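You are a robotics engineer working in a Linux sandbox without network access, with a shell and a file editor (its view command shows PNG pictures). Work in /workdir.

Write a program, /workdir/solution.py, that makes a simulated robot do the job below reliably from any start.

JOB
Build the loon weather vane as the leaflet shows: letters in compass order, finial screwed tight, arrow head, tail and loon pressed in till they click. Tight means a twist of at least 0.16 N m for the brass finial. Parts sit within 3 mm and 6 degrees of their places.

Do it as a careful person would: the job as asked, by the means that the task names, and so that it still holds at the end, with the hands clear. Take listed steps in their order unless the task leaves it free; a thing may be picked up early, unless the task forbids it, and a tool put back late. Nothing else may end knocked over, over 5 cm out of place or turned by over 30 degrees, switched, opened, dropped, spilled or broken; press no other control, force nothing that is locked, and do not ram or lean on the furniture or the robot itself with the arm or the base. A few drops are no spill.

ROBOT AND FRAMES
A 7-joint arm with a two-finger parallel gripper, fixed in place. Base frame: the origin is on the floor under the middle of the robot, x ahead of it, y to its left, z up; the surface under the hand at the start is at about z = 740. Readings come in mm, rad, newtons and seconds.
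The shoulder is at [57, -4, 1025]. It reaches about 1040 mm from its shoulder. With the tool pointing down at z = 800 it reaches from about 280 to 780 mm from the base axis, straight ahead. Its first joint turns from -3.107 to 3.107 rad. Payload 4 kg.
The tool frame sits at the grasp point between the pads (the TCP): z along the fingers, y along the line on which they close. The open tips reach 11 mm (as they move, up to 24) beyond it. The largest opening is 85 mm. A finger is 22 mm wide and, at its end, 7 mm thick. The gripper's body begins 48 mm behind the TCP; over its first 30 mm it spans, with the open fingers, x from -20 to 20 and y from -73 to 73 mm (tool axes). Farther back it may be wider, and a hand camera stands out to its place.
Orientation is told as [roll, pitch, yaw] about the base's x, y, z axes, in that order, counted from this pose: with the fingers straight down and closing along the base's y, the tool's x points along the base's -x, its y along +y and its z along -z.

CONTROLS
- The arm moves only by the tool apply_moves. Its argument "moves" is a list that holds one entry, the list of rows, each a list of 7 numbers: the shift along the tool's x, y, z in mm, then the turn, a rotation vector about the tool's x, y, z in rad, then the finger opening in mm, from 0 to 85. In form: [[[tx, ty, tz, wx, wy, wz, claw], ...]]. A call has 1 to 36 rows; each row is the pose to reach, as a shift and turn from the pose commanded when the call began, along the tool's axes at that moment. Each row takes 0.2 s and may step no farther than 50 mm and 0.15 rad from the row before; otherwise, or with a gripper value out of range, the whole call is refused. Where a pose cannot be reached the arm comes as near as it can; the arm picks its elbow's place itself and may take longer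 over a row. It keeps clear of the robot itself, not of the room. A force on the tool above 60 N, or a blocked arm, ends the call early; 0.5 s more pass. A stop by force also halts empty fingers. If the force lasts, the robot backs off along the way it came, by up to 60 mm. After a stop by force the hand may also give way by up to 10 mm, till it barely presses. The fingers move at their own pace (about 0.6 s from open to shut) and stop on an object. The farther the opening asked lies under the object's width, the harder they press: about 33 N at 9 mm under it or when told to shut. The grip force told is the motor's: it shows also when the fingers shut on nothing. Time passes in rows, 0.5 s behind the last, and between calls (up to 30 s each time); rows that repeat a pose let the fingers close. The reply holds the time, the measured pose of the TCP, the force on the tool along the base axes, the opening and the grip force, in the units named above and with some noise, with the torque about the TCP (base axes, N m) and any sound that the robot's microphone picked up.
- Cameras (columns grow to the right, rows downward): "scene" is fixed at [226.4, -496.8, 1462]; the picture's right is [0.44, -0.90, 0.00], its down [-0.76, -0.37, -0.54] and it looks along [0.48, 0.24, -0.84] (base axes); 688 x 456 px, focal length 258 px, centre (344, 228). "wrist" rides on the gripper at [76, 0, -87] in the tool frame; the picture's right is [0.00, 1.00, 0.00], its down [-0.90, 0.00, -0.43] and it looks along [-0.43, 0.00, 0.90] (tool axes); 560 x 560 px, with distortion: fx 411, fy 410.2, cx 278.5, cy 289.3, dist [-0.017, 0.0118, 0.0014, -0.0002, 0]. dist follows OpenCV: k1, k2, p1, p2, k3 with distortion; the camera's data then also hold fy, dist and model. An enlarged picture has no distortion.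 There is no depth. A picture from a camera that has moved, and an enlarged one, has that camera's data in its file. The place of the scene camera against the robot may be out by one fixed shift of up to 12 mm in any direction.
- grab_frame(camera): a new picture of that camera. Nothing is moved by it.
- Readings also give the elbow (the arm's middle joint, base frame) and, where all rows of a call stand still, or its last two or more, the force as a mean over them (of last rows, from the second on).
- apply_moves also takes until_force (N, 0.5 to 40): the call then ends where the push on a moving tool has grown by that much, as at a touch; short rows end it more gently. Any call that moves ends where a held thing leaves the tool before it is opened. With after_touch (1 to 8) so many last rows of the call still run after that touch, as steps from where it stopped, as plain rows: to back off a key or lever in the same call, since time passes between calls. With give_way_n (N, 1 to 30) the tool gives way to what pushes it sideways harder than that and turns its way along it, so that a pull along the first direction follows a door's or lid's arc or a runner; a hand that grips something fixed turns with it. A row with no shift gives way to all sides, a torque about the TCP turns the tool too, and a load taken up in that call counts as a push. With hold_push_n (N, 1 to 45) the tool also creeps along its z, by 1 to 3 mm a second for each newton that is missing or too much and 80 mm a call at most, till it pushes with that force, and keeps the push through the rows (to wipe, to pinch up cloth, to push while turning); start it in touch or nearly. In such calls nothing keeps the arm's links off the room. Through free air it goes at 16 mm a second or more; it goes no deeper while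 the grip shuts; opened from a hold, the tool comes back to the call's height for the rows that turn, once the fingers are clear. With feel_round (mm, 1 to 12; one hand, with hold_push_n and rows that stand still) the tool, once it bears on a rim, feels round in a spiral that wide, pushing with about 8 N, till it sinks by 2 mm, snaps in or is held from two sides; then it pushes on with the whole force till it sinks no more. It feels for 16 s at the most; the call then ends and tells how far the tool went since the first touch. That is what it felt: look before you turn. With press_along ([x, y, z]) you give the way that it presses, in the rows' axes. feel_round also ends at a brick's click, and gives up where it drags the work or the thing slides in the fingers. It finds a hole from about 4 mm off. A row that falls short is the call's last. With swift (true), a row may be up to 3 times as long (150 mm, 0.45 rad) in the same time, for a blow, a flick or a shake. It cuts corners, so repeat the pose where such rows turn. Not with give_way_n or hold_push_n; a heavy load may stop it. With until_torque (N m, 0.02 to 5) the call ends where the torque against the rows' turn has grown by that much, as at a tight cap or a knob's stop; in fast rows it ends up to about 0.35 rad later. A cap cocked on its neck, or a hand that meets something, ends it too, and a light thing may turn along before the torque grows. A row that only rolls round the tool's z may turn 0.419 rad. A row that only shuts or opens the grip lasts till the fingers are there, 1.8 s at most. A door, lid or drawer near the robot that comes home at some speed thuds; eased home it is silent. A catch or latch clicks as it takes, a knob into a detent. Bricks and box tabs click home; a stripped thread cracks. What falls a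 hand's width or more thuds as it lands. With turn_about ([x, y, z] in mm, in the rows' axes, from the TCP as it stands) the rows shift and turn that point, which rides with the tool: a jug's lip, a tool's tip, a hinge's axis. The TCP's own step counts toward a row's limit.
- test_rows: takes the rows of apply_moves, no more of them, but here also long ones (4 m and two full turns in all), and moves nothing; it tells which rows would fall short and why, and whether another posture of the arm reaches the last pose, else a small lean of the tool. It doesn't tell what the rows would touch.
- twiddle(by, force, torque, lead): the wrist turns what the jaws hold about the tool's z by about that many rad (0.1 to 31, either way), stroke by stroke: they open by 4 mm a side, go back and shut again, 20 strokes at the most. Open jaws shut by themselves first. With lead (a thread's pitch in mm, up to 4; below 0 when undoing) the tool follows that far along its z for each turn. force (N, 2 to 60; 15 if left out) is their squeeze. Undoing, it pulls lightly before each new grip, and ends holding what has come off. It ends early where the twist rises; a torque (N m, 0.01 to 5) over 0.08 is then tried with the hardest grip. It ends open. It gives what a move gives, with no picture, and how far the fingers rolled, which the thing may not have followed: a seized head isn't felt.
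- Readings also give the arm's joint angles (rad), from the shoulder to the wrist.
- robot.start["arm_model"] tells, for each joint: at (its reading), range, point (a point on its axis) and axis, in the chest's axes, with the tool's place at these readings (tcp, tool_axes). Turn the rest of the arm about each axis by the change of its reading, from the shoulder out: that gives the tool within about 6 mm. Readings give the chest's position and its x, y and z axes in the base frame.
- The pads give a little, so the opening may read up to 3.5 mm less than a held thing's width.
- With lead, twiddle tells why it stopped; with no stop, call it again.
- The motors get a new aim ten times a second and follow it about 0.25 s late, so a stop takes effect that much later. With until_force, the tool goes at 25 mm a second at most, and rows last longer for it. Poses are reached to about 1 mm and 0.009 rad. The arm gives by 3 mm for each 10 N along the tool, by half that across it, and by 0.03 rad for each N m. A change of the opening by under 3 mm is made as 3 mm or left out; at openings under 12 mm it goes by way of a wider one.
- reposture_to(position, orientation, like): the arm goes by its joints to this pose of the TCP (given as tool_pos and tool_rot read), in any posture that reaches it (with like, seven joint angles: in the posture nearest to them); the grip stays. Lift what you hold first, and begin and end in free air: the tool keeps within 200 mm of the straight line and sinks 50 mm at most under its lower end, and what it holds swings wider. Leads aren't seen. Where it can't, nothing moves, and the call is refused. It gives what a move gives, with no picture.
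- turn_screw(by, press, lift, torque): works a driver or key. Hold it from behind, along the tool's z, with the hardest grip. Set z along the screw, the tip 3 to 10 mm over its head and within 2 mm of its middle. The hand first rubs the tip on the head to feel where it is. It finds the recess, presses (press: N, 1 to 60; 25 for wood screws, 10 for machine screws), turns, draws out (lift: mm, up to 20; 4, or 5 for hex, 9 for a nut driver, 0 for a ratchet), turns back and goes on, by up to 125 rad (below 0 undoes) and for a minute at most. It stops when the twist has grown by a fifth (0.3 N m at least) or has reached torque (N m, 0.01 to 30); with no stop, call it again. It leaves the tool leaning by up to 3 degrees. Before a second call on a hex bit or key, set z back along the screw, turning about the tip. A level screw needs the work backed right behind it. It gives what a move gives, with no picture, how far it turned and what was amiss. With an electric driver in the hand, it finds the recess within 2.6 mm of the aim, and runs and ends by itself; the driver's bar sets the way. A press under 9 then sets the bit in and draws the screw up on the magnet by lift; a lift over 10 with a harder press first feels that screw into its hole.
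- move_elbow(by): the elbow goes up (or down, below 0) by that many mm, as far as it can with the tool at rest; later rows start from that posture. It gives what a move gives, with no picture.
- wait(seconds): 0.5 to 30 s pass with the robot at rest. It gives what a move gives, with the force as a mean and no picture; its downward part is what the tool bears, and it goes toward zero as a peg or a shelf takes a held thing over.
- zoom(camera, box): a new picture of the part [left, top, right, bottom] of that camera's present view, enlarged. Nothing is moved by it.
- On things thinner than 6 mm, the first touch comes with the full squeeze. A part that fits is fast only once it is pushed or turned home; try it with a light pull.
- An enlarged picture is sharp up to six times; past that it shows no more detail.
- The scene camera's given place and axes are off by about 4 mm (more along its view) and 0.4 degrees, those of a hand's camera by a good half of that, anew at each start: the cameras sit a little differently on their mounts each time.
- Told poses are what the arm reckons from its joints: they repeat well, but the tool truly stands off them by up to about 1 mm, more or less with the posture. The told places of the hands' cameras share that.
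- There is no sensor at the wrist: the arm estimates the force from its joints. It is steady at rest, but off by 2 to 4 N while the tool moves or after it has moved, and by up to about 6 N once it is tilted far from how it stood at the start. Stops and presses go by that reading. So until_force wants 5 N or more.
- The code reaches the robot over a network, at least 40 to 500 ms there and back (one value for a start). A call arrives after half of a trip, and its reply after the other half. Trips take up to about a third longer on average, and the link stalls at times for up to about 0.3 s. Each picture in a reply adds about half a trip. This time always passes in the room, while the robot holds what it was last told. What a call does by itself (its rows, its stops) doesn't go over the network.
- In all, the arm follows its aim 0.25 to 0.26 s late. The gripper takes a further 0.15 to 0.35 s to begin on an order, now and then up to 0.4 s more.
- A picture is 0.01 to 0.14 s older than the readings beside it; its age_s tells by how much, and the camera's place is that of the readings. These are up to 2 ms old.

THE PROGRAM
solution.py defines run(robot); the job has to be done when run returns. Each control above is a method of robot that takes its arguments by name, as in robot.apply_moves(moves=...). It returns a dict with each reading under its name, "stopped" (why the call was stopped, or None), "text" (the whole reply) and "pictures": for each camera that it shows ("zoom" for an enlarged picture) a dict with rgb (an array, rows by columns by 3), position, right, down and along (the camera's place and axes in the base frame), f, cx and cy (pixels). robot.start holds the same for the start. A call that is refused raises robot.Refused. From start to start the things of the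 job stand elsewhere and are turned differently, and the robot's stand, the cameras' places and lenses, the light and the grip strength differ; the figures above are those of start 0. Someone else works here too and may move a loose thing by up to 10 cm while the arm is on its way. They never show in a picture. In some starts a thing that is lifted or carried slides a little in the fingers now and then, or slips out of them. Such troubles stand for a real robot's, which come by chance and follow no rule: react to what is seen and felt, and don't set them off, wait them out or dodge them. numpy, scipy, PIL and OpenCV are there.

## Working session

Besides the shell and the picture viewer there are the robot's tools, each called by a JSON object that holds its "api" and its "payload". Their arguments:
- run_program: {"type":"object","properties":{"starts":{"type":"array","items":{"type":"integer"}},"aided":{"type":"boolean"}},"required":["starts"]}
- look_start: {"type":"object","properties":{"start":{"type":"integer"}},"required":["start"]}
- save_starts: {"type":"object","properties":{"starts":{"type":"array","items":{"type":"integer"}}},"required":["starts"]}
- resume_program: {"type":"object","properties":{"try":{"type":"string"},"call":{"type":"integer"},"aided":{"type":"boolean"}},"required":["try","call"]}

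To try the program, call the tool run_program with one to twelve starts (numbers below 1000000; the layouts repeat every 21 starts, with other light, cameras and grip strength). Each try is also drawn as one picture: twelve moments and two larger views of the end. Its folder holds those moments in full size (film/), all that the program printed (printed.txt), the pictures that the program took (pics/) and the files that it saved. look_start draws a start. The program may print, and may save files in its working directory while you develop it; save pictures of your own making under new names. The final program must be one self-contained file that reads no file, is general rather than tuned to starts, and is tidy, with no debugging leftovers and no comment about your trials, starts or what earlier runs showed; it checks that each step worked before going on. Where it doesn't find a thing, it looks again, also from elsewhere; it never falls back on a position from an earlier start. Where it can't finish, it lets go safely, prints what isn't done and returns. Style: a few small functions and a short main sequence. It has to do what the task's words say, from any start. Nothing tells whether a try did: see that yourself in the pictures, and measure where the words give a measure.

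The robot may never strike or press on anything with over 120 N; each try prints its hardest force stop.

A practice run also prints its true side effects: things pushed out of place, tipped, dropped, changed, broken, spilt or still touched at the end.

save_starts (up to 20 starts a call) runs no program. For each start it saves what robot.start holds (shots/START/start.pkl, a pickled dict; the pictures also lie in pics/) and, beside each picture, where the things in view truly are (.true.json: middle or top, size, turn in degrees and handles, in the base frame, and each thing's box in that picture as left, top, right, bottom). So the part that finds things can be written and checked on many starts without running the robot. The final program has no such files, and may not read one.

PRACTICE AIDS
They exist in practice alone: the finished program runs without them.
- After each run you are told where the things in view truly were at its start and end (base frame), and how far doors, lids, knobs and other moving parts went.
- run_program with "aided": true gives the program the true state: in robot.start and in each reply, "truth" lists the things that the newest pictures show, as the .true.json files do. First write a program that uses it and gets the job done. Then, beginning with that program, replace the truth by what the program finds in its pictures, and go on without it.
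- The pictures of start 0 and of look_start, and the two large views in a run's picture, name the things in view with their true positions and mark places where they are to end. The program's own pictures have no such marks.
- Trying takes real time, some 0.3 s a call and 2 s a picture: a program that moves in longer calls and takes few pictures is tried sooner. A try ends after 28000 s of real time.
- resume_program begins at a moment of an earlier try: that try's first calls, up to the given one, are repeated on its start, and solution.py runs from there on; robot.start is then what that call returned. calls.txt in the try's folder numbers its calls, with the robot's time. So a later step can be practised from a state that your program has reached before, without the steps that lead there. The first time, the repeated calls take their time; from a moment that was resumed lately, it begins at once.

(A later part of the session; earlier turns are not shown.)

{"api": "run_program", "payload": {"starts": [0,2,13,11], "aided": true}}

```text
start 0: the program ran to its end; ended at 143 s after 87 calls; force stops 0; side effects: none; picture: runs/009_start0/film.png
truly, at the start (base frame, mm): weather vane mast middle [612.0, -186.0, 858.0], turned -98.0 degrees; large copper ball middle [378.0, -157.0, 765.0], turned 32.0 degrees; compass cross middle [588.0, 171.0, 750.0], turned 76.0 degrees; north letter middle [397.0, 62.0, 780.0], turned -87.0 degrees; east letter middle [390.0, 202.0, 780.0], turned -87.0 degrees; south letter middle [401.0, -8.0, 780.0], turned -87.0 degrees; west letter middle [394.0, 132.0, 781.0], turned -87.0 degrees; small copper ball middle [391.0, -573.0, 758.0], turned 127.0 degrees; long brass sleeve middle [349.0, -644.0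, 761.0], turned -143.0 degrees; arrow shaft middle [671.0, -542.0, 754.0], turned 123.0 degrees; white bearing ring middle [456.0, -236.0, 744.0], turned -138.0 degrees; brass finial middle [321.0, 89.0, 754.0], turned 122.0 degrees; arrow head middle [472.0, -619.0, 777.0], turned -97.0 degrees; loon figure middle [485.0, -507.0, 804.0], turned -97.0 degrees; arrow tail middle [499.0, -394.0, 776.0], turned -97.0 degrees; letter holder middle [395.0, 97.0, 752.0], turned -87.0 degrees
truly, at the end (base frame, mm): weather vane mast middle [612.0, -186.0, 858.0], turned -98.0 degrees; large copper ball middle [378.0, -157.0, 765.0], turned 32.0 degrees; compass cross middle [588.0, 171.0, 750.0], turned 76.0 degrees; north letter middle [397.0, 62.0, 780.0], turned -87.0 degrees; east letter middle [390.0, 202.0, 780.0], turned -87.0 degrees; south letter middle [401.0, -8.0, 780.0], turned -87.0 degrees; west letter middle [394.0, 132.0, 781.0], turned -87.0 degrees; small copper ball middle [391.0, -573.0, 758.0], turned 127.0 degrees; long brass sleeve middle [349.0, -644.0, 761.0], turned -143.0 degrees; arrow shaft middle [671.0, -542.0, 754.0], turned 123.0 degrees; white bearing ring middle [456.0, -236.0, 744.0], turned -138.0 degrees; brass finial middle [321.0, 89.0, 754.0], turned 122.0 degrees; arrow head middle [472.0, -619.0, 777.0], turned -97.0 degrees; loon figure middle [485.0, -507.0, 804.0], turned -97.0 degrees; arrow tail middle [499.0, -394.0, 776.0], turned -97.0 degrees; ornament holder middle [486.0, -502.0, 763.0], turned -97.0 degrees
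.1 -0.3]
no reach [ 378. -157.  765.]
repo 71.2 [-0.46 -0.3   0.    1.96  0.    1.03 -0.  ] [-0.457 -0.302  0.003  1.962  0.003  1.033  0.003] [-0.7  0.1 -0.5]
repo 80.2 [ 0.2   0.09  0.    1.7   0.57  1.55 -1.93] [ 0.183  0.091 -0.016  1.698  0.574  1.548 -1.925] [-0.1  0.1  0.1]
repo 87.8 [-0.9  -0.13  0.    1.78 -0.28  1.38 -1.92] [-0.857 -0.129  0.038  1.784 -0.278  1.379 -1.925] [-0.1  0.2  0. ]
repo 98.5 [-0.46  0.34  0.    1.22 -0.    1.73 -0.  ] [-0.469  0.335 -0.009  1.223  0.     1.731 -0.003] [0.1 0.3 0. ]
repo 105.3 [ 0.03 -0.25  0.    1.93  0.24  1.07 -0.56] [ 0.005 -0.246 -0.012  1.923  0.223  1.073 -0.545] [-0.2 -0.2  0. ]
85 85.2
50 50.4
20 20.4
0 0.0
85 85.2
0.99 times; it has an f, cx and cy of its own {'position': array([ 336.8, -245.1, 1015.7]), 'right': array([-4.427e-01, -8.967e-01, -6.000e-04]), 'down': array([-0.8966,  0.4427, -0.0111]), 'along': array([ 0.0102, -0.0043, -1.    ]), 'f': 407.8, 'cx': 278.2, 'cy': 290.2, 'age_s': 0.026} ['stopped', 'text', '0.99 times; it has an f, cx and cy of its own', 'truth', 'pictures']
2.79 times; it has an f, cx and cy of its own {'position': array([ 336.8, -245.1, 1015.7]), 'right': array([-4.427e-01, -8.967e-01, -6.000e-04]), 'down': array([-0.8966,  0.4427, -0.011 ]), 'along': array([ 0.0101, -0.0043, -1.    ]), 'f': 1145.0, 'cx': 499.5, 'cy': 250.4, 'age_s': 0.034}
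[0.3, 0, 0] [0.04 0.09 0.02] [0.0, 0.456, 2.683] [2.1, -0.2, 1.4] 129.7
[0.3, 0, 0] [0.04 0.09 0.02] [0.0, 0.456, 2.683] [2.0, -0.2, 1.4] 130.6
[0, 0.3, 0] [0.97 0.41 0.25] [0.0, 0.456, 2.683] [1.6, -0.1, 1.5] 131.5
[0, 0.3, 0] [0.77 0.27 0.26] [0.0, 0.456, 2.683] [1.5, 0.0, 1.5] 132.4
[0, -0.3, 0] [0.81 0.36 0.28] [0.0, 0.456, 2.683] [1.6, 0.0, 1.5] 133.2
[0, 0, 0] [0.77 0.27 0.26] [0.0, 0.456, 2.683] [1.4, -0.3, 1.4] 134.1
[0, 0, 0] [0.77 0.27 0.26] [0.0, 0.456, 2.683] [1.6, -0.1, 1.4] 135.0
[0, 0, 0.3] [0.81 0.36 0.28] [0.0, 0.456, 2.683] [1.6, -0.2, 1.3] 135.8
[0, 0, 0.3] [0.16 0.32 1.3 ] [0.0, 0.454, 2.683] [0.3, -1.1, 1.3] 136.8
[0, 0, 0.3] [0.36 0.45 1.29] [0.0, 0.456, 2.682] [0.5, -1.1, 1.4] 137.6
[2, 0, 0] [2.66 0.51 0.97] [0.0, 0.456, 2.682] [0.2, -0.6, 0.5] 138.5
[-2, 0, 0] [0.59 0.27 1.63] [0.0, 0.454, 2.683] [1.2, -0.2, 0.4] 139.3
[20, 0, 0] [20.41  0.41  1.65] [0.0, 0.454, 2.685] [1.0, -0.3, 0.5] 140.2
[0, 0, 0] [20.12  0.41  1.74] [0.001, 0.454, 2.682] [0.8, -0.3, 0.5] 141.1
[-20, 0, 0] [0.45 0.14 1.  ] [0.0, 0.456, 2.682] [1.6, -1.7, 1.0] 141.9
[0, 0, 0] [0.87 0.32 0.87] [0.0, 0.456, 2.682] [2.0, -1.6, 0.9] 142.8

start 2: the program ran to its end; ended at 141 s after 86 calls; force stops 0; side effects: none; picture: runs/009_start2/film.png
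truly, at the start (base frame, mm): weather vane mast middle [492.0, 305.0, 858.0], turned 98.0 degrees; large copper ball middle [326.0, 175.0, 765.0], turned 170.0 degrees; compass cross middle [604.0, 656.0, 750.0], turned 32.0 degrees; north letter middle [335.0, 475.0, 780.0], turned -90.0 degrees; east letter middle [335.0, 615.0, 780.0], turned -90.0 degrees; south letter middle [335.0, 405.0, 780.0], turned -90.0 degrees; west letter middle [335.0, 545.0, 781.0], turned -90.0 degrees; small copper ball middle [279.0, 19.0, 758.0], turned 119.0 degrees; long brass sleeve middle [335.0, -12.0, 761.0], turned -80.0 degrees; arrow shaft middle [590.0, 5.0, 754.0], turned 68.0 degrees; white bearing ring middle [358.0, 107.0, 744.0], turned -171.0 degrees; brass finial middle [271.0, 411.0, 754.0], turned 60.0 degrees; arrow head middle [468.0, -66.0, 777.0], turned -82.0 degrees; loon figure middle [452.0, 45.0, 804.0], turned -82.0 degrees; arrow tail middle [436.0, 158.0, 776.0], turned -82.0 degrees; letter holder middle [335.0, 510.0, 752.0], turned -90.0 degrees
truly, at the end (base frame, mm): weather vane mast middle [492.0, 305.0, 858.0], turned 98.0 degrees; large copper ball middle [326.0, 175.0, 765.0], turned 170.0 degrees; compass cross middle [604.0, 656.0, 750.0], turned 32.0 degrees; north letter middle [335.0, 475.0, 780.0], turned -90.0 degrees; east letter middle [335.0, 615.0, 780.0], turned -90.0 degrees; south letter middle [335.0, 405.0, 780.0], turned -90.0 degrees; west letter middle [335.0, 545.0, 781.0], turned -90.0 degrees; arrow shaft middle [590.0, 5.0, 754.0], turned 68.0 degrees; brass finial middle [271.0, 411.0, 754.0], turned 60.0 degrees; arrow head middle [468.0, -66.0, 777.0], turned -82.0 degrees; loon figure middle [452.0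, 45.0, 804.0], turned -82.0 degrees; arrow tail middle [436.0, 158.0, 776.0], turned -82.0 degrees; ornament holder middle [451.0, 51.0, 763.0], turned -82.0 degrees; letter holder middle [335.0, 510.0, 752.0], turned -90.0 degrees
    2.01  0.    1.07 -0.  ] [ 0.545 -0.394 -0.016  2.012 -0.016  1.075  0.028] [ 0.3 -0.6 -0.8]
repo 80.4 [ 1.31  0.03  0.    1.77  0.56  1.58 -1.99] [ 1.115  0.035 -0.197  1.763  0.562  1.583 -1.99 ] [ 0.3 -0.  -0.8]
repo 88.1 [ 0.08 -0.21  0.    1.85 -0.29  1.41 -1.86] [ 0.059 -0.204 -0.007  1.843 -0.291  1.415 -1.848] [ 1.   0.3 -0.1]
repo 98.7 [ 0.58  0.25  0.    1.35  0.    1.7  -0.  ] [ 0.527  0.248 -0.065  1.347  0.01   1.695 -0.012] [ 0.7 -0.2 -0.9]
repo 105.7 [ 0.8  -0.17  0.    1.87  0.11  1.   -0.26] [ 0.763 -0.166 -0.028  1.868  0.103  1.004 -0.246] [ 0.4 -0.4 -0.2]
no reach [286.  85. 765.]
85 85.1
50 50.2
20 20.1
0 0.0
85 85.1
0.99 times; it has an f, cx and cy of its own {'position': array([ 365.2,  264.6, 1014.4]), 'right': array([ 5.473e-01, -8.370e-01,  8.000e-04]), 'down': array([-0.8369, -0.5473, -0.0088]), 'along': array([ 0.0077,  0.0041, -1.    ]), 'f': 407.8, 'cx': 278.2, 'cy': 290.2, 'age_s': 0.034} ['stopped', 'text', '0.99 times; it has an f, cx and cy of its own', 'truth', 'pictures']
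2.79 times; it has an f, cx and cy of its own {'position': array([ 365.2,  264.6, 1014.4]), 'right': array([ 5.473e-01, -8.369e-01,  8.000e-04]), 'down': array([-0.8369, -0.5473, -0.0088]), 'along': array([ 0.0077,  0.0041, -1.    ]), 'f': 1145.0, 'cx': 499.5, 'cy': 250.4, 'age_s': 0.036}
[0.3, 0, 0] [0. 0. 0.] [0.002, 0.454, -2.56] [-1.0, -0.8, 0.7] 127.4
[0.3, 0, 0] [0. 0. 0.] [0.002, 0.454, -2.56] [-1.0, -0.8, 0.7] 128.3
[0, 0.3, 0] [0. 0. 0.] [0.002, 0.454, -2.56] [-1.0, -0.7, 0.7] 129.1
[0, 0.3, 0] [0.7  0.63 0.34] [0.002, 0.454, -2.56] [-2.5, 0.0, 0.0] 130.0
[0, -0.3, 0] [0.63 0.58 0.31] [0.002, 0.454, -2.56] [-2.5, -0.1, 0.1] 130.9
[0, 0, 0] [0.7  0.63 0.34] [0.002, 0.454, -2.56] [-2.4, -0.1, 0.0] 131.8
[0, 0, 0] [0.63 0.58 0.31] [0.002, 0.454, -2.56] [-2.4, -0.1, 0.0] 132.7
[0, 0, 0.3] [0.63 0.58 0.31] [0.002, 0.454, -2.56] [-2.5, -0.1, 0.0] 133.5
[0, 0, 0.3] [0.63 0.58 0.31] [0.002, 0.454, -2.56] [-2.5, -0.1, 0.0] 134.6
[0, 0, 0.3] [0.63 0.58 0.31] [0.002, 0.454, -2.56] [-2.5, -0.1, 0.0] 135.4
[2, 0, 0] [2.16 0.23 0.95] [0.002, 0.454, -2.56] [-2.5, -0.9, 0.1] 136.3
[-2, 0, 0] [0.83 0.27 0.07] [0.002, 0.454, -2.56] [-1.9, -0.6, -0.6] 137.2
[20, 0, 0] [19.86  0.35  0.79] [0.002, 0.452, -2.561] [-2.3, -0.3, 0.9] 138.0
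[0, 0, 0] [19.68  0.19  0.59] [0.002, 0.454, -2.56] [-2.5, -0.3, 0.9] 138.9
[-20, 0, 0] [ 0.34 -0.5   0.05] [0.0, 0.455, -2.562] [-2.0, 0.2, 1.1] 139.8
[0, 0, 0] [ 0.28 -0.45  0.36] [0.002, 0.454, -2.56] [-1.8, -0.1, 1.5] 140.7

start 13: the program ran to its end; ended at 141 s after 90 calls; force stops 0; side effects: none; picture: runs/009_start13/film.png
truly, at the start (base frame, mm): weather vane mast middle [679.0, -135.0, 858.0], turned -86.0 degrees; large copper ball middle [555.0, -310.0, 765.0], turned -71.0 degrees; compass cross middle [646.0, 118.0, 750.0], turned -35.0 degrees; north letter middle [447.0, 66.0, 780.0], turned -91.0 degrees; east letter middle [449.0, 206.0, 780.0], turned -91.0 degrees; south letter middle [447.0, -4.0, 780.0], turned -91.0 degrees; west letter middle [448.0, 136.0, 781.0], turned -91.0 degrees; small copper ball middle [448.0, -244.0, 758.0], turned 59.0 degrees; long brass sleeve middle [741.0, -314.0, 761.0], turned 132.0 degrees; arrow shaft middle [500.0, -515.0, 754.0], turned -104.0 degrees; brass finial middle [653.0, 396.0, 754.0], turned -37.0 degrees; arrow head middle [628.0, -512.0, 777.0], turned -93.0 degrees; loon figure middle [633.0, -400.0, 804.0], turned -93.0 degrees; arrow tail middle [638.0, -286.0, 776.0], turned -93.0 degrees; letter holder middle [448.0, 101.0, 752.0], turned -91.0 degrees
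truly, at the end (base frame, mm): weather vane mast middle [679.0, -135.0, 858.0], turned -86.0 degrees; large copper ball middle [555.0, -310.0, 765.0], turned -71.0 degrees; compass cross middle [646.0, 118.0, 750.0], turned -35.0 degrees; north letter middle [447.0, 66.0, 780.0], turned -91.0 degrees; east letter middle [449.0, 206.0, 780.0], turned -91.0 degrees; south letter middle [447.0, -4.0, 780.0], turned -91.0 degrees; west letter middle [448.0, 136.0, 781.0], turned -91.0 degrees; small copper ball middle [448.0, -244.0, 758.0], turned 59.0 degrees; long brass sleeve middle [741.0, -314.0, 761.0], turned 132.0 degrees; arrow shaft middle [500.0, -515.0, 754.0], turned -104.0 degrees; brass finial middle [653.0, 396.0, 754.0], turned -37.0 degrees; arrow head middle [628.0, -512.0, 777.0], turned -93.0 degrees; loon figure middle [633.0, -400.0, 804.0], turned -93.0 degrees; arrow tail middle [638.0, -286.0, 776.0], turned -93.0 degrees; ornament holder middle [633.0, -394.0, 763.0], turned -93.0 degrees; letter holder middle [448.0, 101.0, 752.0], turned -91.0 degrees
0.014] [-0.2  0.2  0.2]
repo 73.7 [-0.56 -0.05  0.    1.76  0.    0.97 -0.  ] [-0.579 -0.044 -0.014  1.765  0.     0.97   0.005] [-0.1 -0.4 -0.7]
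repo 82.6 [-0.05  0.29  0.    1.45  0.59  1.51 -1.78] [-0.023  0.291  0.047  1.443  0.578  1.504 -1.758] [-0.  -0.5  0.1]
repo 90.3 [-0.88  0.1   0.    1.56 -0.27  1.34 -2.04] [-0.843  0.101  0.04   1.557 -0.271  1.342 -2.033] [ 0.3 -0.2  0.2]
repo 101.1 [-0.56  0.63  0.    0.74  0.    1.92 -0.  ] [-0.571  0.632 -0.017  0.744  0.009  1.916 -0.005] [-0.2  0.2 -0.6]
repo 108.7 [-0.22 -0.04  0.    1.76  0.17  1.   -0.4 ] [-0.288 -0.037 -0.059  1.754  0.166  1.002 -0.387] [-0.1  0.5  0.6]
85 85.1
50 50.1
20 19.9
0 0.0
85 84.8
0.99 times; it has an f, cx and cy of its own {'position': array([ 407. , -333.1, 1007.5]), 'right': array([-5.304e-01, -8.478e-01, -7.000e-04]), 'down': array([-0.8477,  0.5304, -0.0045]), 'along': array([ 0.0041, -0.0018, -1.    ]), 'f': 407.8, 'cx': 278.2, 'cy': 290.2, 'age_s': 0.035} ['stopped', 'text', '0.99 times; it has an f, cx and cy of its own', 'truth', 'pictures']
2.79 times; it has an f, cx and cy of its own {'position': array([ 407. , -333.1, 1007.5]), 'right': array([-5.304e-01, -8.478e-01, -7.000e-04]), 'down': array([-0.8477,  0.5304, -0.0045]), 'along': array([ 0.0042, -0.0019, -1.    ]), 'f': 1145.0, 'cx': 499.5, 'cy': 250.4, 'age_s': 0.029}
[0.3, 0, 0] [0. 0. 0.] [0.0, 0.45, 2.583] [0.8, -0.2, -0.7] 129.4
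[0.3, 0, 0] [0. 0. 0.] [0.0, 0.45, 2.583] [0.8, -0.2, -0.6] 130.2
[0, 0.3, 0] [0. 0. 0.] [0.0, 0.45, 2.583] [0.8, -0.2, -0.7] 131.0
[0, 0.3, 0] [0.45 0.99 0.22] [0.0, 0.45, 2.583] [0.5, 0.0, -0.7] 131.8
[0, -0.3, 0] [0.37 1.04 0.18] [0.0, 0.45, 2.583] [0.5, 0.0, -0.7] 132.6
[0, 0, 0] [0.37 1.04 0.18] [0.0, 0.45, 2.583] [0.5, -0.1, -0.7] 133.4
[0, 0, 0] [0.45 0.99 0.22] [0.0, 0.45, 2.583] [0.5, -0.1, -0.8] 134.2
[0, 0, 0.3] [0.37 1.04 0.18] [0.0, 0.45, 2.583] [0.6, -0.1, -0.8] 135.0
[0, 0, 0.3] [1.3  0.54 0.52] [0.0, 0.45, 2.583] [0.3, -0.4, -0.9] 135.8
[0, 0, 0.3] [0.83 0.21 1.84] [0.0, 0.45, 2.583] [0.4, -0.4, -0.8] 136.6
[2, 0, 0] [2.59 0.45 1.25] [0.0, 0.45, 2.583] [0.3, -0.3, -0.9] 137.4
[-2, 0, 0] [1.07 0.29 0.63] [0.0, 0.45, 2.583] [0.4, -0.6, -1.3] 138.2
[20, 0, 0] [2.116e+01 2.000e-02 1.230e+00] [0.0, 0.45, 2.583] [-0.3, -1.0, -0.4] 139.0
[0, 0, 0] [2.079e+01 1.000e-02 1.160e+00] [0.0, 0.45, 2.583] [-0.5, -0.9, -0.5] 139.8
[-20, 0, 0] [0.39 0.11 0.97] [0.0, 0.452, 2.581] [0.8, -1.8, -0.3] 140.6
[0, 0, 0] [ 0.79 -0.02  1.05] [0.0, 0.45, 2.583] [1.0, -1.7, -0.3] 141.4

start 11: the program ran to its end; ended at 147 s after 86 calls; force stops 0; side effects: none; picture: runs/009_start11/film.png
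truly, at the start (base frame, mm): weather vane mast middle [559.0, 277.0, 858.0], turned -93.0 degrees; large copper ball middle [422.0, 154.0, 765.0], turned -52.0 degrees; compass cross middle [559.0, 516.0, 750.0], turned 177.0 degrees; north letter middle [344.0, 512.0, 780.0], turned -94.0 degrees; east letter middle [355.0, 651.0, 780.0], turned -94.0 degrees; south letter middle [339.0, 442.0, 780.0], turned -94.0 degrees; west letter middle [350.0, 581.0, 781.0], turned -94.0 degrees; small copper ball middle [448.0, 38.0, 758.0], turned -91.0 degrees; long brass sleeve middle [631.0, -52.0, 761.0], turned -116.0 degrees; arrow shaft middle [764.0, -95.0, 754.0], turned 59.0 degrees; white bearing ring middle [600.0, -5.0, 744.0], turned 93.0 degrees; brass finial middle [627.0, 748.0, 754.0], turned -49.0 degrees; arrow head middle [507.0, -127.0, 777.0], turned -93.0 degrees; loon figure middle [512.0, -15.0, 804.0], turned -93.0 degrees; arrow tail middle [517.0, 99.0, 776.0], turned -93.0 degrees; letter holder middle [347.0, 546.0, 752.0], turned -94.0 degrees
truly, at the end (base frame, mm): weather vane mast middle [559.0, 277.0, 858.0], turned -93.0 degrees; large copper ball middle [422.0, 154.0, 765.0], turned -52.0 degrees; compass cross middle [559.0, 516.0, 750.0], turned 177.0 degrees; north letter middle [344.0, 512.0, 780.0], turned -94.0 degrees; east letter middle [355.0, 651.0, 780.0], turned -94.0 degrees; south letter middle [339.0, 442.0, 780.0], turned -94.0 degrees; west letter middle [350.0, 581.0, 781.0], turned -94.0 degrees; small copper ball middle [448.0, 38.0, 758.0], turned -91.0 degrees; long brass sleeve middle [631.0, -52.0, 761.0], turned -116.0 degrees; arrow shaft middle [764.0, -95.0, 754.0], turned 59.0 degrees; white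 bearing ring middle [600.0, -5.0, 744.0], turned 93.0 degrees; brass finial middle [627.0, 748.0, 754.0], turned -49.0 degrees; loon figure middle [512.0, -15.0, 804.0], turned -93.0 degrees; arrow tail middle [517.0, 99.0, 776.0], turned -93.0 degrees; ornament holder middle [513.0, -9.0, 763.0], turned -93.0 degrees
o 71.9 [ 0.1  -0.21  0.    1.9  -0.    1.   -0.  ] [ 0.068 -0.211 -0.014  1.901 -0.016  1.004  0.026] [ 0.  -0.2  0.1]
repo 82.0 [ 0.7   0.16  0.    1.62  0.58  1.53 -1.88] [ 0.663  0.157 -0.037  1.62   0.585  1.527 -1.874] [-0.2  0.6 -0.5]
repo 90.3 [-0.29 -0.05  0.    1.72 -0.28  1.35 -1.97] [-0.206 -0.054  0.084  1.719 -0.274  1.351 -1.97 ] [ 0.5 -0.2  0.1]
repo 101.4 [ 0.1   0.43  0.    1.08  0.    1.78 -0.  ] [ 0.091  0.424 -0.01   1.091  0.005  1.773 -0.002] [-0.2 -0.1  0. ]
repo 109.2 [ 0.4  -0.06  0.    1.78  0.16  1.   -0.36] [ 0.284 -0.058 -0.108  1.777  0.147  0.995 -0.349] [ 0.1  0.4 -0.4]
no reach [408. -52. 758.]
85 85.2
50 50.5
20 20.5
0 0.0
85 85.2
0.99 times; it has an f, cx and cy of its own {'position': array([ 485.6,  128.3, 1008.2]), 'right': array([ 0.0966, -0.9954,  0.0013]), 'down': array([-0.9953, -0.0966, -0.0051]), 'along': array([ 5.3e-03, -8.0e-04, -1.0e+00]), 'f': 407.8, 'cx': 278.2, 'cy': 290.2, 'age_s': 0.023} ['stopped', 'text', '0.99 times; it has an f, cx and cy of its own', 'truth', 'pictures']
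2.79 times; it has an f, cx and cy of its own {'position': array([ 485.6,  128.3, 1008.3]), 'right': array([ 0.0966, -0.9954,  0.0013]), 'down': array([-0.9953, -0.0966, -0.0052]), 'along': array([ 5.3e-03, -8.0e-04, -1.0e+00]), 'f': 1145.0, 'cx': 499.5, 'cy': 250.4, 'age_s': 0.025}
[0.3, 0, 0] [0. 0. 0.] [0.002, 0.45, -3.044] [0.8, 0.1, -0.9] 132.9
[0.3, 0, 0] [0. 0. 0.] [0.002, 0.45, -3.044] [0.8, 0.0, -0.9] 133.9
[0, 0.3, 0] [0.5  1.06 0.35] [0.002, 0.45, -3.044] [-0.1, 0.1, -0.1] 134.8
[0, 0.3, 0] [0.37 0.95 0.4 ] [0.002, 0.45, -3.044] [0.0, 0.1, 0.0] 135.8
[0, -0.3, 0] [0.42 0.95 0.31] [0.002, 0.45, -3.044] [0.0, 0.1, -0.1] 136.8
[0, 0, 0] [0.42 0.95 0.31] [0.002, 0.45, -3.044] [0.0, 0.1, 0.0] 137.7
[0, 0, 0] [0.42 0.95 0.31] [0.002, 0.45, -3.044] [0.0, 0.1, -0.1] 138.7
[0, 0, 0.3] [0.42 0.95 0.31] [0.002, 0.45, -3.044] [0.0, 0.1, 0.0] 139.6
[0, 0, 0.3] [0.42 0.95 0.31] [0.002, 0.45, -3.044] [0.0, 0.1, -0.1] 140.5
[0, 0, 0.3] [0.67 0.32 1.55] [0.002, 0.45, -3.044] [1.4, 0.4, 0.6] 141.5
[2, 0, 0] [2.52 0.67 1.11] [0.002, 0.45, -3.044] [0.8, -0.7, -0.5] 142.4
[-2, 0, 0] [0.55 0.61 1.49] [0.002, 0.45, -3.044] [1.2, 0.5, -0.2] 143.4
[20, 0, 0] [20.8   0.57  0.94] [0.002, 0.449, -3.044] [-0.3, 1.4, -0.5] 144.3
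[0, 0, 0] [20.61  0.65  0.85] [0.002, 0.45, -3.044] [-0.8, 1.3, -0.7] 145.3
[-20, 0, 0] [-0.72  0.19  1.21] [0.0, 0.45, -3.044] [1.0, 0.9, 0.6] 146.2
[0, 0, 0] [-0.19  0.34  1.24] [0.002, 0.45, -3.044] [0.9, 0.9, 0.5] 147.2
```

```bash
cd /workdir && ls -la . src dev runs | head -100 && cat src/a_head.py src/b_shapes.py src/c_vision.py
```

```text
.:
total 44
drwxr-xr-x  9 agent agent 4096 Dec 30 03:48 .
drwxr-xr-x 22 root  root  4096 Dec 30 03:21 ..
drwxr-xr-x  2 agent agent 4096 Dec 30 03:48 dev
drwxr-xr-x  2 agent agent 4096 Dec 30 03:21 pics
drwxr-xr-x 13 agent agent 4096 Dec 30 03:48 runs
drwxr-xr-x 22 agent agent 4096 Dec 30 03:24 shots
-rw-r--r--  1 agent agent 6089 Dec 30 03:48 solution.py
drwxr-xr-x  2 agent agent 4096 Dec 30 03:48 src
drwxr-xr-x  3 agent agent 4096 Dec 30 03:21 start0
drwxr-xr-x  2 agent agent 4096 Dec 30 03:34 v

dev:
total 40
drwxr-xr-x 2 agent agent 4096 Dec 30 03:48 .
drwxr-xr-x 9 agent agent 4096 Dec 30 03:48 ..
-rw-r--r-- 1 agent agent 4356 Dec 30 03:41 base0.py
-rw-r--r-- 1 agent agent 1587 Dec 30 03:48 lib.py
-rw-r--r-- 1 agent agent  915 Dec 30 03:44 m1.py
-rw-r--r-- 1 agent agent 2054 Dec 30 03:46 m2.py
-rw-r--r-- 1 agent agent  482 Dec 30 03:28 mont.py
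-rw-r--r-- 1 agent agent 1747 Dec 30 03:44 rect.py
-rw-r--r-- 1 agent agent  870 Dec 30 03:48 t1.py

runs:
total 52
drwxr-xr-x 13 agent agent 4096 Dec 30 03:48 .
drwxr-xr-x  9 agent agent 4096 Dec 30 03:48 ..
drwxr-xr-x  3 agent agent 4096 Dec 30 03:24 002_start1
drwxr-xr-x  4 agent agent 4096 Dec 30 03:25 003_start2
drwxr-xr-x  4 agent agent 4096 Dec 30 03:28 004_start2
drwxr-xr-x  4 agent agent 4096 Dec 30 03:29 005_start2
drwxr-xr-x  4 agent agent 4096 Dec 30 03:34 006_start0
drwxr-xr-x  4 agent agent 4096 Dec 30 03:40 007_start2
drwxr-xr-x  4 agent agent 4096 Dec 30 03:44 008_start2
drwxr-xr-x  4 agent agent 4096 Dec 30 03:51 009_start0
drwxr-xr-x  4 agent agent 4096 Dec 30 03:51 009_start11
drwxr-xr-x  4 agent agent 4096 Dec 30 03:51 009_start13
drwxr-xr-x  4 agent agent 4096 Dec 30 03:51 009_start2

src:
total 32
drwxr-xr-x 2 agent agent 4096 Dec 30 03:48 .
drwxr-xr-x 9 agent agent 4096 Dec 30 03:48 ..
-rw-r--r-- 1 agent agent 1485 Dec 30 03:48 a_head.py
-rw-r--r-- 1 agent agent 6339 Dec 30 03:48 b_shapes.py
-rw-r--r-- 1 agent agent 8348 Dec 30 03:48 c_vision.py
"""Builds the loon weather vane as its leaflet shows.

Lengths are in mm, angles in rad, poses are 4x4 matrices in the robot's base frame.
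"""
import itertools
from dataclasses import dataclass

import cv2
import numpy as np
from scipy.spatial.transform import Rotation

PI = np.pi
UP = np.array([0.0, 0.0, 1.0])


# ---------------------------------------------------------------- poses

def shift(x=0.0, y=0.0, z=0.0):
    pose = np.eye(4)
    pose[:3, 3] = x, y, z
    return pose


def turn(axis, angle):
    i, j = {"x": (1, 2), "y": (2, 0), "z": (0, 1)}[axis]
    pose = np.eye(4)
    pose[i, i] = pose[j, j] = np.cos(angle)
    pose[j, i], pose[i, j] = np.sin(angle), -np.sin(angle)
    return pose


def twist(vector):
    """The pose that has this shift and rotation vector."""
    pose = shift(*vector[:3])
    pose[:3, :3] = Rotation.from_rotvec(vector[3:]).as_matrix()
    return pose


def untwist(pose):
    return np.r_[pose[:3, 3], Rotation.from_matrix(pose[:3, :3]).as_rotvec()]


def inverse(pose):
    back = np.eye(4)
    back[:3, :3] = pose[:3, :3].T
    back[:3, 3] = -back[:3, :3] @ pose[:3, 3]
    return back


def apply(pose, points):
    return np.asarray(points, float) @ pose[:3, :3].T + pose[:3, 3]


def unit(vectors):
    return vectors / (np.linalg.norm(vectors, axis=-1, keepdims=True) + 1e-12)


def wrap(angle, period=2 * PI):
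    return (angle + period / 2) % period - period / 2


def yaw_of(pose):
    return np.arctan2(pose[1, 0], pose[0, 0])


# ---------------------------------------------------------------- shapes
# A piece is a stack of rings, each with the same number of corners.

def lathe(profile, sides=32):
    """A round piece about z from its (radius, z) profile."""
    angles = np.arange(sides) * 2 * PI / sides
    return np.array([[(r * np.cos(a), r * np.sin(a), z) for a in angles] for r, z in profile])


def block(profile, x=0.0):
    """A rectangular piece from its (length, width, z) profile."""
    corners = (1, 1), (-1, 1), (-1, -1), (1, -1)
    return np.array([[(x + i * l / 2, j * w / 2, z) for i, j in corners] for l, w, z in profile])


def box(length, width, low, high, x=0.0):
    return block([(0, 0, low), (length, width, low), (length, width, high), (0, 0, high)], x)


def socket(length, width, wall, floor, high, x=0.0):
    outer = length + 2 * wall, width + 2 * wall
    return block([(0, 0, 0), (*outer, 0), (*outer, high), (length, width, high), (length, width, floor),
                  (0, 0, floor)], x)


def plate(outline, thickness):
    """A flat piece from its convex (x, z) outline."""
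    outline = np.array(outline, float)
    middle = np.tile(outline.mean(0), (len(outline), 1))
    layers = (middle, -1), (outline, -1), (outline, 1), (middle, 1)
    return np.array([np.insert(ring, 1, side * thickness / 2, axis=1) for ring, side in layers])


def stroke(x0, z0, x1, z1, width=6.0):
    a, b = np.array([x0, z0], float), np.array([x1, z1], float)
    across = unit(b - a)[::-1] * [-width / 2, width / 2]
    return plate([a - across, b - across, b + across, a + across], 7.6)


def tab(thickness):
    return block([(0, 0, -14), (9.6, thickness - 2.4, -14), (12, thickness, -12.8), (12, thickness, 0), (0, 0, 0)])


def bored(outside, bore):
    """A round piece with a chamfered bore from its outer profile."""
    high = outside[-1][1]
    return lathe([(bore + 1, 0), *outside, (bore + 1, high), (bore, high - 1), (bore, 1), (bore + 1, 0)])


def ball(radius, collar, high, bore):
    angles = np.linspace(-1, 1, 13) * np.arccos(collar / radius)
    belly = [(radius * np.cos(a), high / 2 + radius * np.sin(a)) for a in angles]
    return bored([(collar, 0), *belly, (collar, high)], bore)


def letter(*strokes):
    return [tab(8), box(22, 9, 0, 7)] + [stroke(*s) for s in strokes]


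class Shape:
    """The triangles, edges and surface points of a set of pieces."""

    def __init__(self, pieces):
        self.pieces = pieces
        triangles, edges = [], []
        for rings in pieces:
            beside = np.roll(rings, -1, axis=1)
            a, b, c, d = rings[:-1], beside[:-1], beside[1:], rings[1:]
            areas = np.cross(c - a, d - b)
            normals = unit(areas) * np.sign(np.sum(areas * (a + b + c + d)))
            triangles += [np.stack(corners, -2).reshape(-1, 3, 3) for corners in ((a, b, c), (a, c, d))]
            edges += [np.stack([a, b, normals, np.roll(normals, 1, 0)], -2).reshape(-1, 4, 3),
                      np.stack([a, d, normals, np.roll(normals, 1, 1)], -2).reshape(-1, 4, 3)]
        triangles, edges = np.concatenate(triangles), np.concatenate(edges)
        sides = triangles[:, 1:] - triangles[:, :1]
        self.triangles = triangles[np.linalg.norm(np.cross(sides[:, 0], sides[:, 1]), axis=1) > 1e-6]
        self.edges = edges[np.linalg.norm(edges[:, 1] - edges[:, 0], axis=1) > 1e-6]
        self.corners = np.unique(self.triangles.reshape(-1, 3), axis=0)
        self.middle = (self.corners.min(0) + self.corners.max(0)) / 2
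        self.radius = np.linalg.norm(self.corners - self.middle, axis=1).max()
        self.points = self._surface()

    def _surface(self, spacing=4.0):
        points = [np.linspace(a, b, int(np.linalg.norm(b - a) / spacing) + 2) for a, b in self.edges[:, :2]]
        points = np.concatenate(points)
        return points[np.unique(np.round(points / spacing), axis=0, return_index=True)[1]]


CROSS_REACH = 98.0
ORNAMENT_PLACES = {"tail": -135.0, "loon": 75.0, "head": 135.0}
CROSS_ARM = [box(76, 10, 4, 16, x=50.3), socket(12.8, 8.8, 3.5, 3, 20, x=CROSS_REACH)]
SHAPES = {name: Shape(pieces) for name, pieces in {
    "mast": [box(160, 160, 0, 8), lathe([(0, 8), (42, 8), (20, 20), (14, 40), (0, 40)]),
             block([(0, 0, 40), (12, 12, 40), (12, 12, 106), (8, 8, 111), (0, 0, 111)]),
             lathe([(0, 106), (5, 106), (5, 223.5), (3.5, 225), (2.9, 225), (2.9, 235.8), (2, 237), (0, 237)], 16)],
    "large ball": [ball(27, 15, 51, 9)],
    "cross": [block([(12.8, 12.8, 0), (24.8, 24.8, 0), (24.8, 24.8, 20), (12.8, 12.8, 20), (12.8, 12.8, 0)])]
    + [apply(turn("z", k * PI / 2), piece) for k in range(4) for piece in CROSS_ARM],
    "N": letter((-14, 7, -14, 47), (14, 7, 14, 47), (-14, 45, 14, 9)),
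    "E": letter((-14, 7, -14, 47), (-17, 10, 17, 10), (-17, 27, 11, 27), (-17, 44, 17, 44)),
    "S": letter((-17, 10, 14, 10), (14, 9, 14, 28), (-14, 27, 14, 27), (-14, 26, -14, 45), (-14, 44, 17, 44)),
    "W": letter((-20, 47, -10.5, 7), (-10.5, 7, 0, 37), (0, 37, 10.5, 7), (10.5, 7, 20, 47)),
    "small ball": [ball(19, 12, 35, 5.5)],
    "sleeve": [bored([(9.6, 0), (10, 0.4), (10, 40.6), (9.6, 41)], 5.5)],
    "shaft": [bored([(12, 0), (12, 28)], 5.5), box(114, 8, 8, 18, x=-68.5), box(54, 8, 8, 18, x=38.5),
              box(41, 8, 8, 18, x=105)] + [socket(12.6, 6.6, 3.5, 3, 20, x) for x in ORNAMENT_PLACES.values()],
    "ring": [bored([(10.6, 0), (11, 0.4), (11, 8.6), (10.6, 9)], 5.5)],
    "finial": [lathe([(0, 13), (3, 13), (3, 0.8), (3.8, 0), (8.5, 0), (9, 0.5), (9, 13), (9.5, 13), (13.8, 16.5),
                      (13.8, 28), (5, 35), (0.8, 46), (0, 46)], 24)],
    "tail": [tab(6), box(18, 10, 0, 8), box(4, 8, 1, 8, x=-10.5),
             plate([(-11.5, -10), (-11.5, 6.5), (-28, 15), (-67, 15), (-53, -10)], 8),
             plate([(-11.5, -10), (-11.5, -26.5), (-28, -35), (-67, -35), (-53, -10)], 8)],
    "loon": [tab(6), box(18, 10, 0, 8),
             plate([(-46, 13), (-36, 8), (22, 8), (28, 14), (24, 22), (4, 28), (-18, 27), (-36, 20)], 12),
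             plate([(13, 22), (26, 20), (24, 38), (13, 38)], 10),
             plate([(11, 38), (26, 36), (33, 41), (28, 49), (19, 51), (12, 47)], 11),
             plate([(30, 38), (48, 42), (30, 45)], 5)],
    "head": [tab(6), box(18, 10, 0, 8), box(4, 8, 1, 8, x=10.5), plate([(11.5, -32.5), (57, -10), (11.5, 12.5)], 8)],
}.items()}


# ---------------------------------------------------------------- fitting shapes to pictures

class View:
    """An undistorted picture with its camera's pose, in whatever frame the fitted poses use."""

    def __init__(self, rgb, camera, focal, centre, hand=None):
        self.rgb, self.camera, self.focal, self.centre, self.hand = rgb, camera, focal, np.array(centre), hand
        self.eye = camera[:3, 3]
        self.tone = cv2.GaussianBlur(np.log(rgb.astype(np.float32) + 20), (0, 0), 1.0)

    def project(self, points):
        local = (points - self.eye) @ self.camera[:3, :3]
        return self.centre + self.focal * local[..., :2] / np.maximum(local[..., 2:], 1.0)

    def scale(self, point):
        """Pixels per mm at this point."""
        return self.focal / max((point - self.eye) @ self.camera[:3, 2], 1.0)

    def shows(self, points, border=2):
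        pixels = self.project(points)
        return np.all((pixels > border) & (pixels < np.array(self.rgb.shape[1::-1]) - 1 - border), axis=-1)

    def on_level(self, pixels, z):
        rays = np.concatenate([(pixels - self.centre) / self.focal, np.ones_like(pixels[..., :1])], -1)
        rays = rays @ self.camera[:3, :3].T
        return self.eye + rays * (z - self.eye[2]) / rays[..., 2:]


def sample(image, pixels):
    pixels = pixels.astype(np.float32)
    return cv2.remap(image, pixels[..., 0], pixels[..., 1], cv2.INTER_LINEAR, borderMode=cv2.BORDER_REPLICATE)


def hidden(eye, points, triangles):
    """Which points lie behind one of the triangles."""
    corners = triangles - eye
    corners = corners[np.abs(np.linalg.det(corners)) > 1e-3]
    rays = points - eye
    rays = rays - 0.6 * unit(rays)
    weights = (np.linalg.inv(corners.transpose(0, 2, 1)).reshape(-1, 3) @ rays.T).reshape(-1, 3, len(points))
    return ((weights.min(1) > 1e-7) & (weights.sum(1) > 1)).any(0)


def outline(shape, pose, view, count=500):
    """Points on the shape's outlines and sharp edges that the view shows, and their directions, in its frame."""
    a, b, left, right = shape.edges.transpose(1, 0, 2)
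    sight = apply(inverse(pose), view.eye) - a
    front = np.sum(left * sight, 1) > 0, np.sum(right * sight, 1) > 0
    keep = (front[0] != front[1]) | (front[0] & (np.sum(left * right, 1) < 0.8))
    a, b = a[keep], b[keep]
    lengths = np.linalg.norm(view.project(apply(pose, b)) - view.project(apply(pose, a)), axis=1)
    ends = np.cumsum(lengths)
    along = (np.arange(6 * count) + 0.5) * ends[-1] / (6 * count)
    index = np.searchsorted(ends, along)
    points = b[index] - (b - a)[index] * ((ends[index] - along) / lengths[index])[:, None]
    shown = np.flatnonzero(view.shows(apply(pose, points), 6))
    shown = shown[::len(shown) // count + 1]
    blockers = apply(pose, shape.triangles)
    if view.hand is not None:
        blockers = np.concatenate([blockers, view.hand])
    if len(shown):
        shown = shown[~hidden(view.eye, apply(pose, points[shown]), blockers)]
    return points[shown], unit(b - a)[index[shown]]


def across_edges(view, pose, points, directions):
    """The pixels of edge points and the picture's directions across the edges."""
    pixels = view.project(apply(pose, points))
    along = unit(view.project(apply(pose, points + 0.1 * directions)) - pixels)
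    return pixels, along[:, ::-1] * [1, -1]


def contrast(view, pixels, normals, reach):
    """The change of colour across each edge, for each whole pixel from -reach to reach."""
    steps = np.arange(-reach - 1, reach + 2)[None, :, None] * normals[:, None]
    sideways = (normals[:, ::-1] * [1, -1])[:, None]
    tone = sum(sample(view.tone, pixels[:, None] + steps + k * sideways) for k in (-1.5, 0, 1.5)) / 3
    return np.linalg.norm(tone[:, 2:] - tone[:, :-2], axis=-1)


def nearest_edges(view, pixels, normals, reach):
    """How far off the nearest clear edge lies for each point, in pixels, and how clear it is."""
    size = int(np.ceil(reach)) + 1
    change = contrast(view, pixels, normals, size)
    before, here, after = change[:, :-2], change[:, 1:-1], change[:, 2:]
    offsets = np.arange(1 - size, size) + (after - before) / (2 * np.maximum(2 * here - before - after, 1e-6))
    peaks = (here >= before) & (here > after)
    clarity = np.where(peaks, here / (here + 0.12) * np.exp(-(np.clip(offsets, -99, 99) / reach) ** 2), 0)
    best = np.arange(len(pixels)), clarity.argmax(1)
    return np.where(peaks, offsets, 0)[best], np.where(peaks & (here > 0.035), here / (here + 0.12), 0)[best]


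def nudged(pose, middle, axes, vector):
    """The pose shifted and turned about its point middle by a twist given in these axes."""
    frame = np.eye(4)
    frame[:3, :3], frame[:3, 3] = axes, apply(pose, middle)
    return frame @ twist(vector) @ inverse(frame) @ pose


def edge_motion(view, pose, points, normals, middle, axes):
    """How each edge moves across itself in the picture for the six parts of a twist."""
    pixels = view.project(apply(pose, points))
    moved = [view.project(apply(nudged(pose, middle, axes, step), points)) for step in 1e-4 * np.eye(6)]
    return np.stack([np.sum((m - pixels) * normals, 1) for m in moved], 1) / 1e-4


def rough_fit(shape, pose, views, spread, axes):
    """The pose within +-spread, six limits of a twist, at which most edges find an edge in the pictures."""
    levers = np.array([1, 1, 1] + [shape.radius] * 3)
    grain = max(0.35, np.prod(2 * (spread * levers)[spread > 0] + 1) ** (1 / max(1, np.sum(spread > 0))) / 20)
    counts = np.ceil(spread * levers / grain).astype(int)
    while np.prod(2 * counts + 1) > 30000:
        grain *= 1.15
        counts = np.round(spread * levers / grain).astype(int)
    grid = np.array(list(itertools.product(*[np.arange(-n, n + 1) * grain / l for n, l in zip(counts, levers)])))
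    votes = np.zeros(len(grid))
    for view in views:
        points, directions = outline(shape, pose, view, 400)
        if len(points) < 5:
            continue
        pixels, normals = across_edges(view, pose, points, directions)
        moves = edge_motion(view, pose, points, normals, shape.middle, axes) @ grid.T
        reach = int(np.abs(moves).max()) + 2
        change = contrast(view, pixels, normals, reach)
        width = 2 * int(0.5 * grain * view.scale(apply(pose, shape.middle))) + 3
        clarity = cv2.dilate(change ** 2 / (change ** 2 + 0.01), np.ones((1, width)))
        votes += np.take_along_axis(clarity, np.round(moves).astype(int) + reach, 1).sum(0)
    remoteness = np.sum((grid / np.maximum(spread, 1e-9)) ** 2, 1)
    return nudged(pose, shape.middle, axes, grid[np.argmax(votes * (1 - 0.02 * remoteness))])


def fine_fit(shape, pose, views, spread, axes):
    """Draws the shape onto the pictures' edges; gives the pose and the share of its edges that were found."""
    stiffness = np.diag(1 / np.maximum(spread, 1e-6) ** 2)
    total, found = np.zeros(6), [np.zeros(1)]
    for reach in (1.2, 0.8, 0.5, 0.35):
        edges = [(view, *outline(shape, pose, view)) for view in views]
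        for _ in range(2):
            normal, pull, found = stiffness.copy(), -stiffness @ total, [np.zeros(1)]
            for view, points, directions in edges:
                if len(points) < 5:
                    continue
                scale = view.scale(apply(pose, points.mean(0)))
                width = max(reach * scale, 1.5)
                pixels, normals = across_edges(view, pose, points, directions)
                offsets, clarity = nearest_edges(view, pixels, normals, width)
                motion = edge_motion(view, pose, points, normals, shape.middle, axes)
                weights = clarity / (1 + (2 * offsets / width) ** 2) ** 2 / (0.5 * scale) ** 2
                normal += motion.T @ (motion * weights[:, None])
                pull += motion.T @ (weights * offsets)
                found.append((clarity > 0.35) & (np.abs(offsets) < width))
            step = np.linalg.solve(normal, pull)
            pose, total = nudged(pose, shape.middle, axes, step), total + step
    return pose, np.concatenate(found).mean()


def fit(shape, pose, views, spread, axes=np.eye(3)):
    spread = np.array(spread, float)
    search = spread * (spread * [1, 1, 1, *[shape.radius] * 3] > 1)
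    if search.any():
        pose = rough_fit(shape, pose, views, search, axes)
    return fine_fit(shape, pose, views, spread, axes)
```

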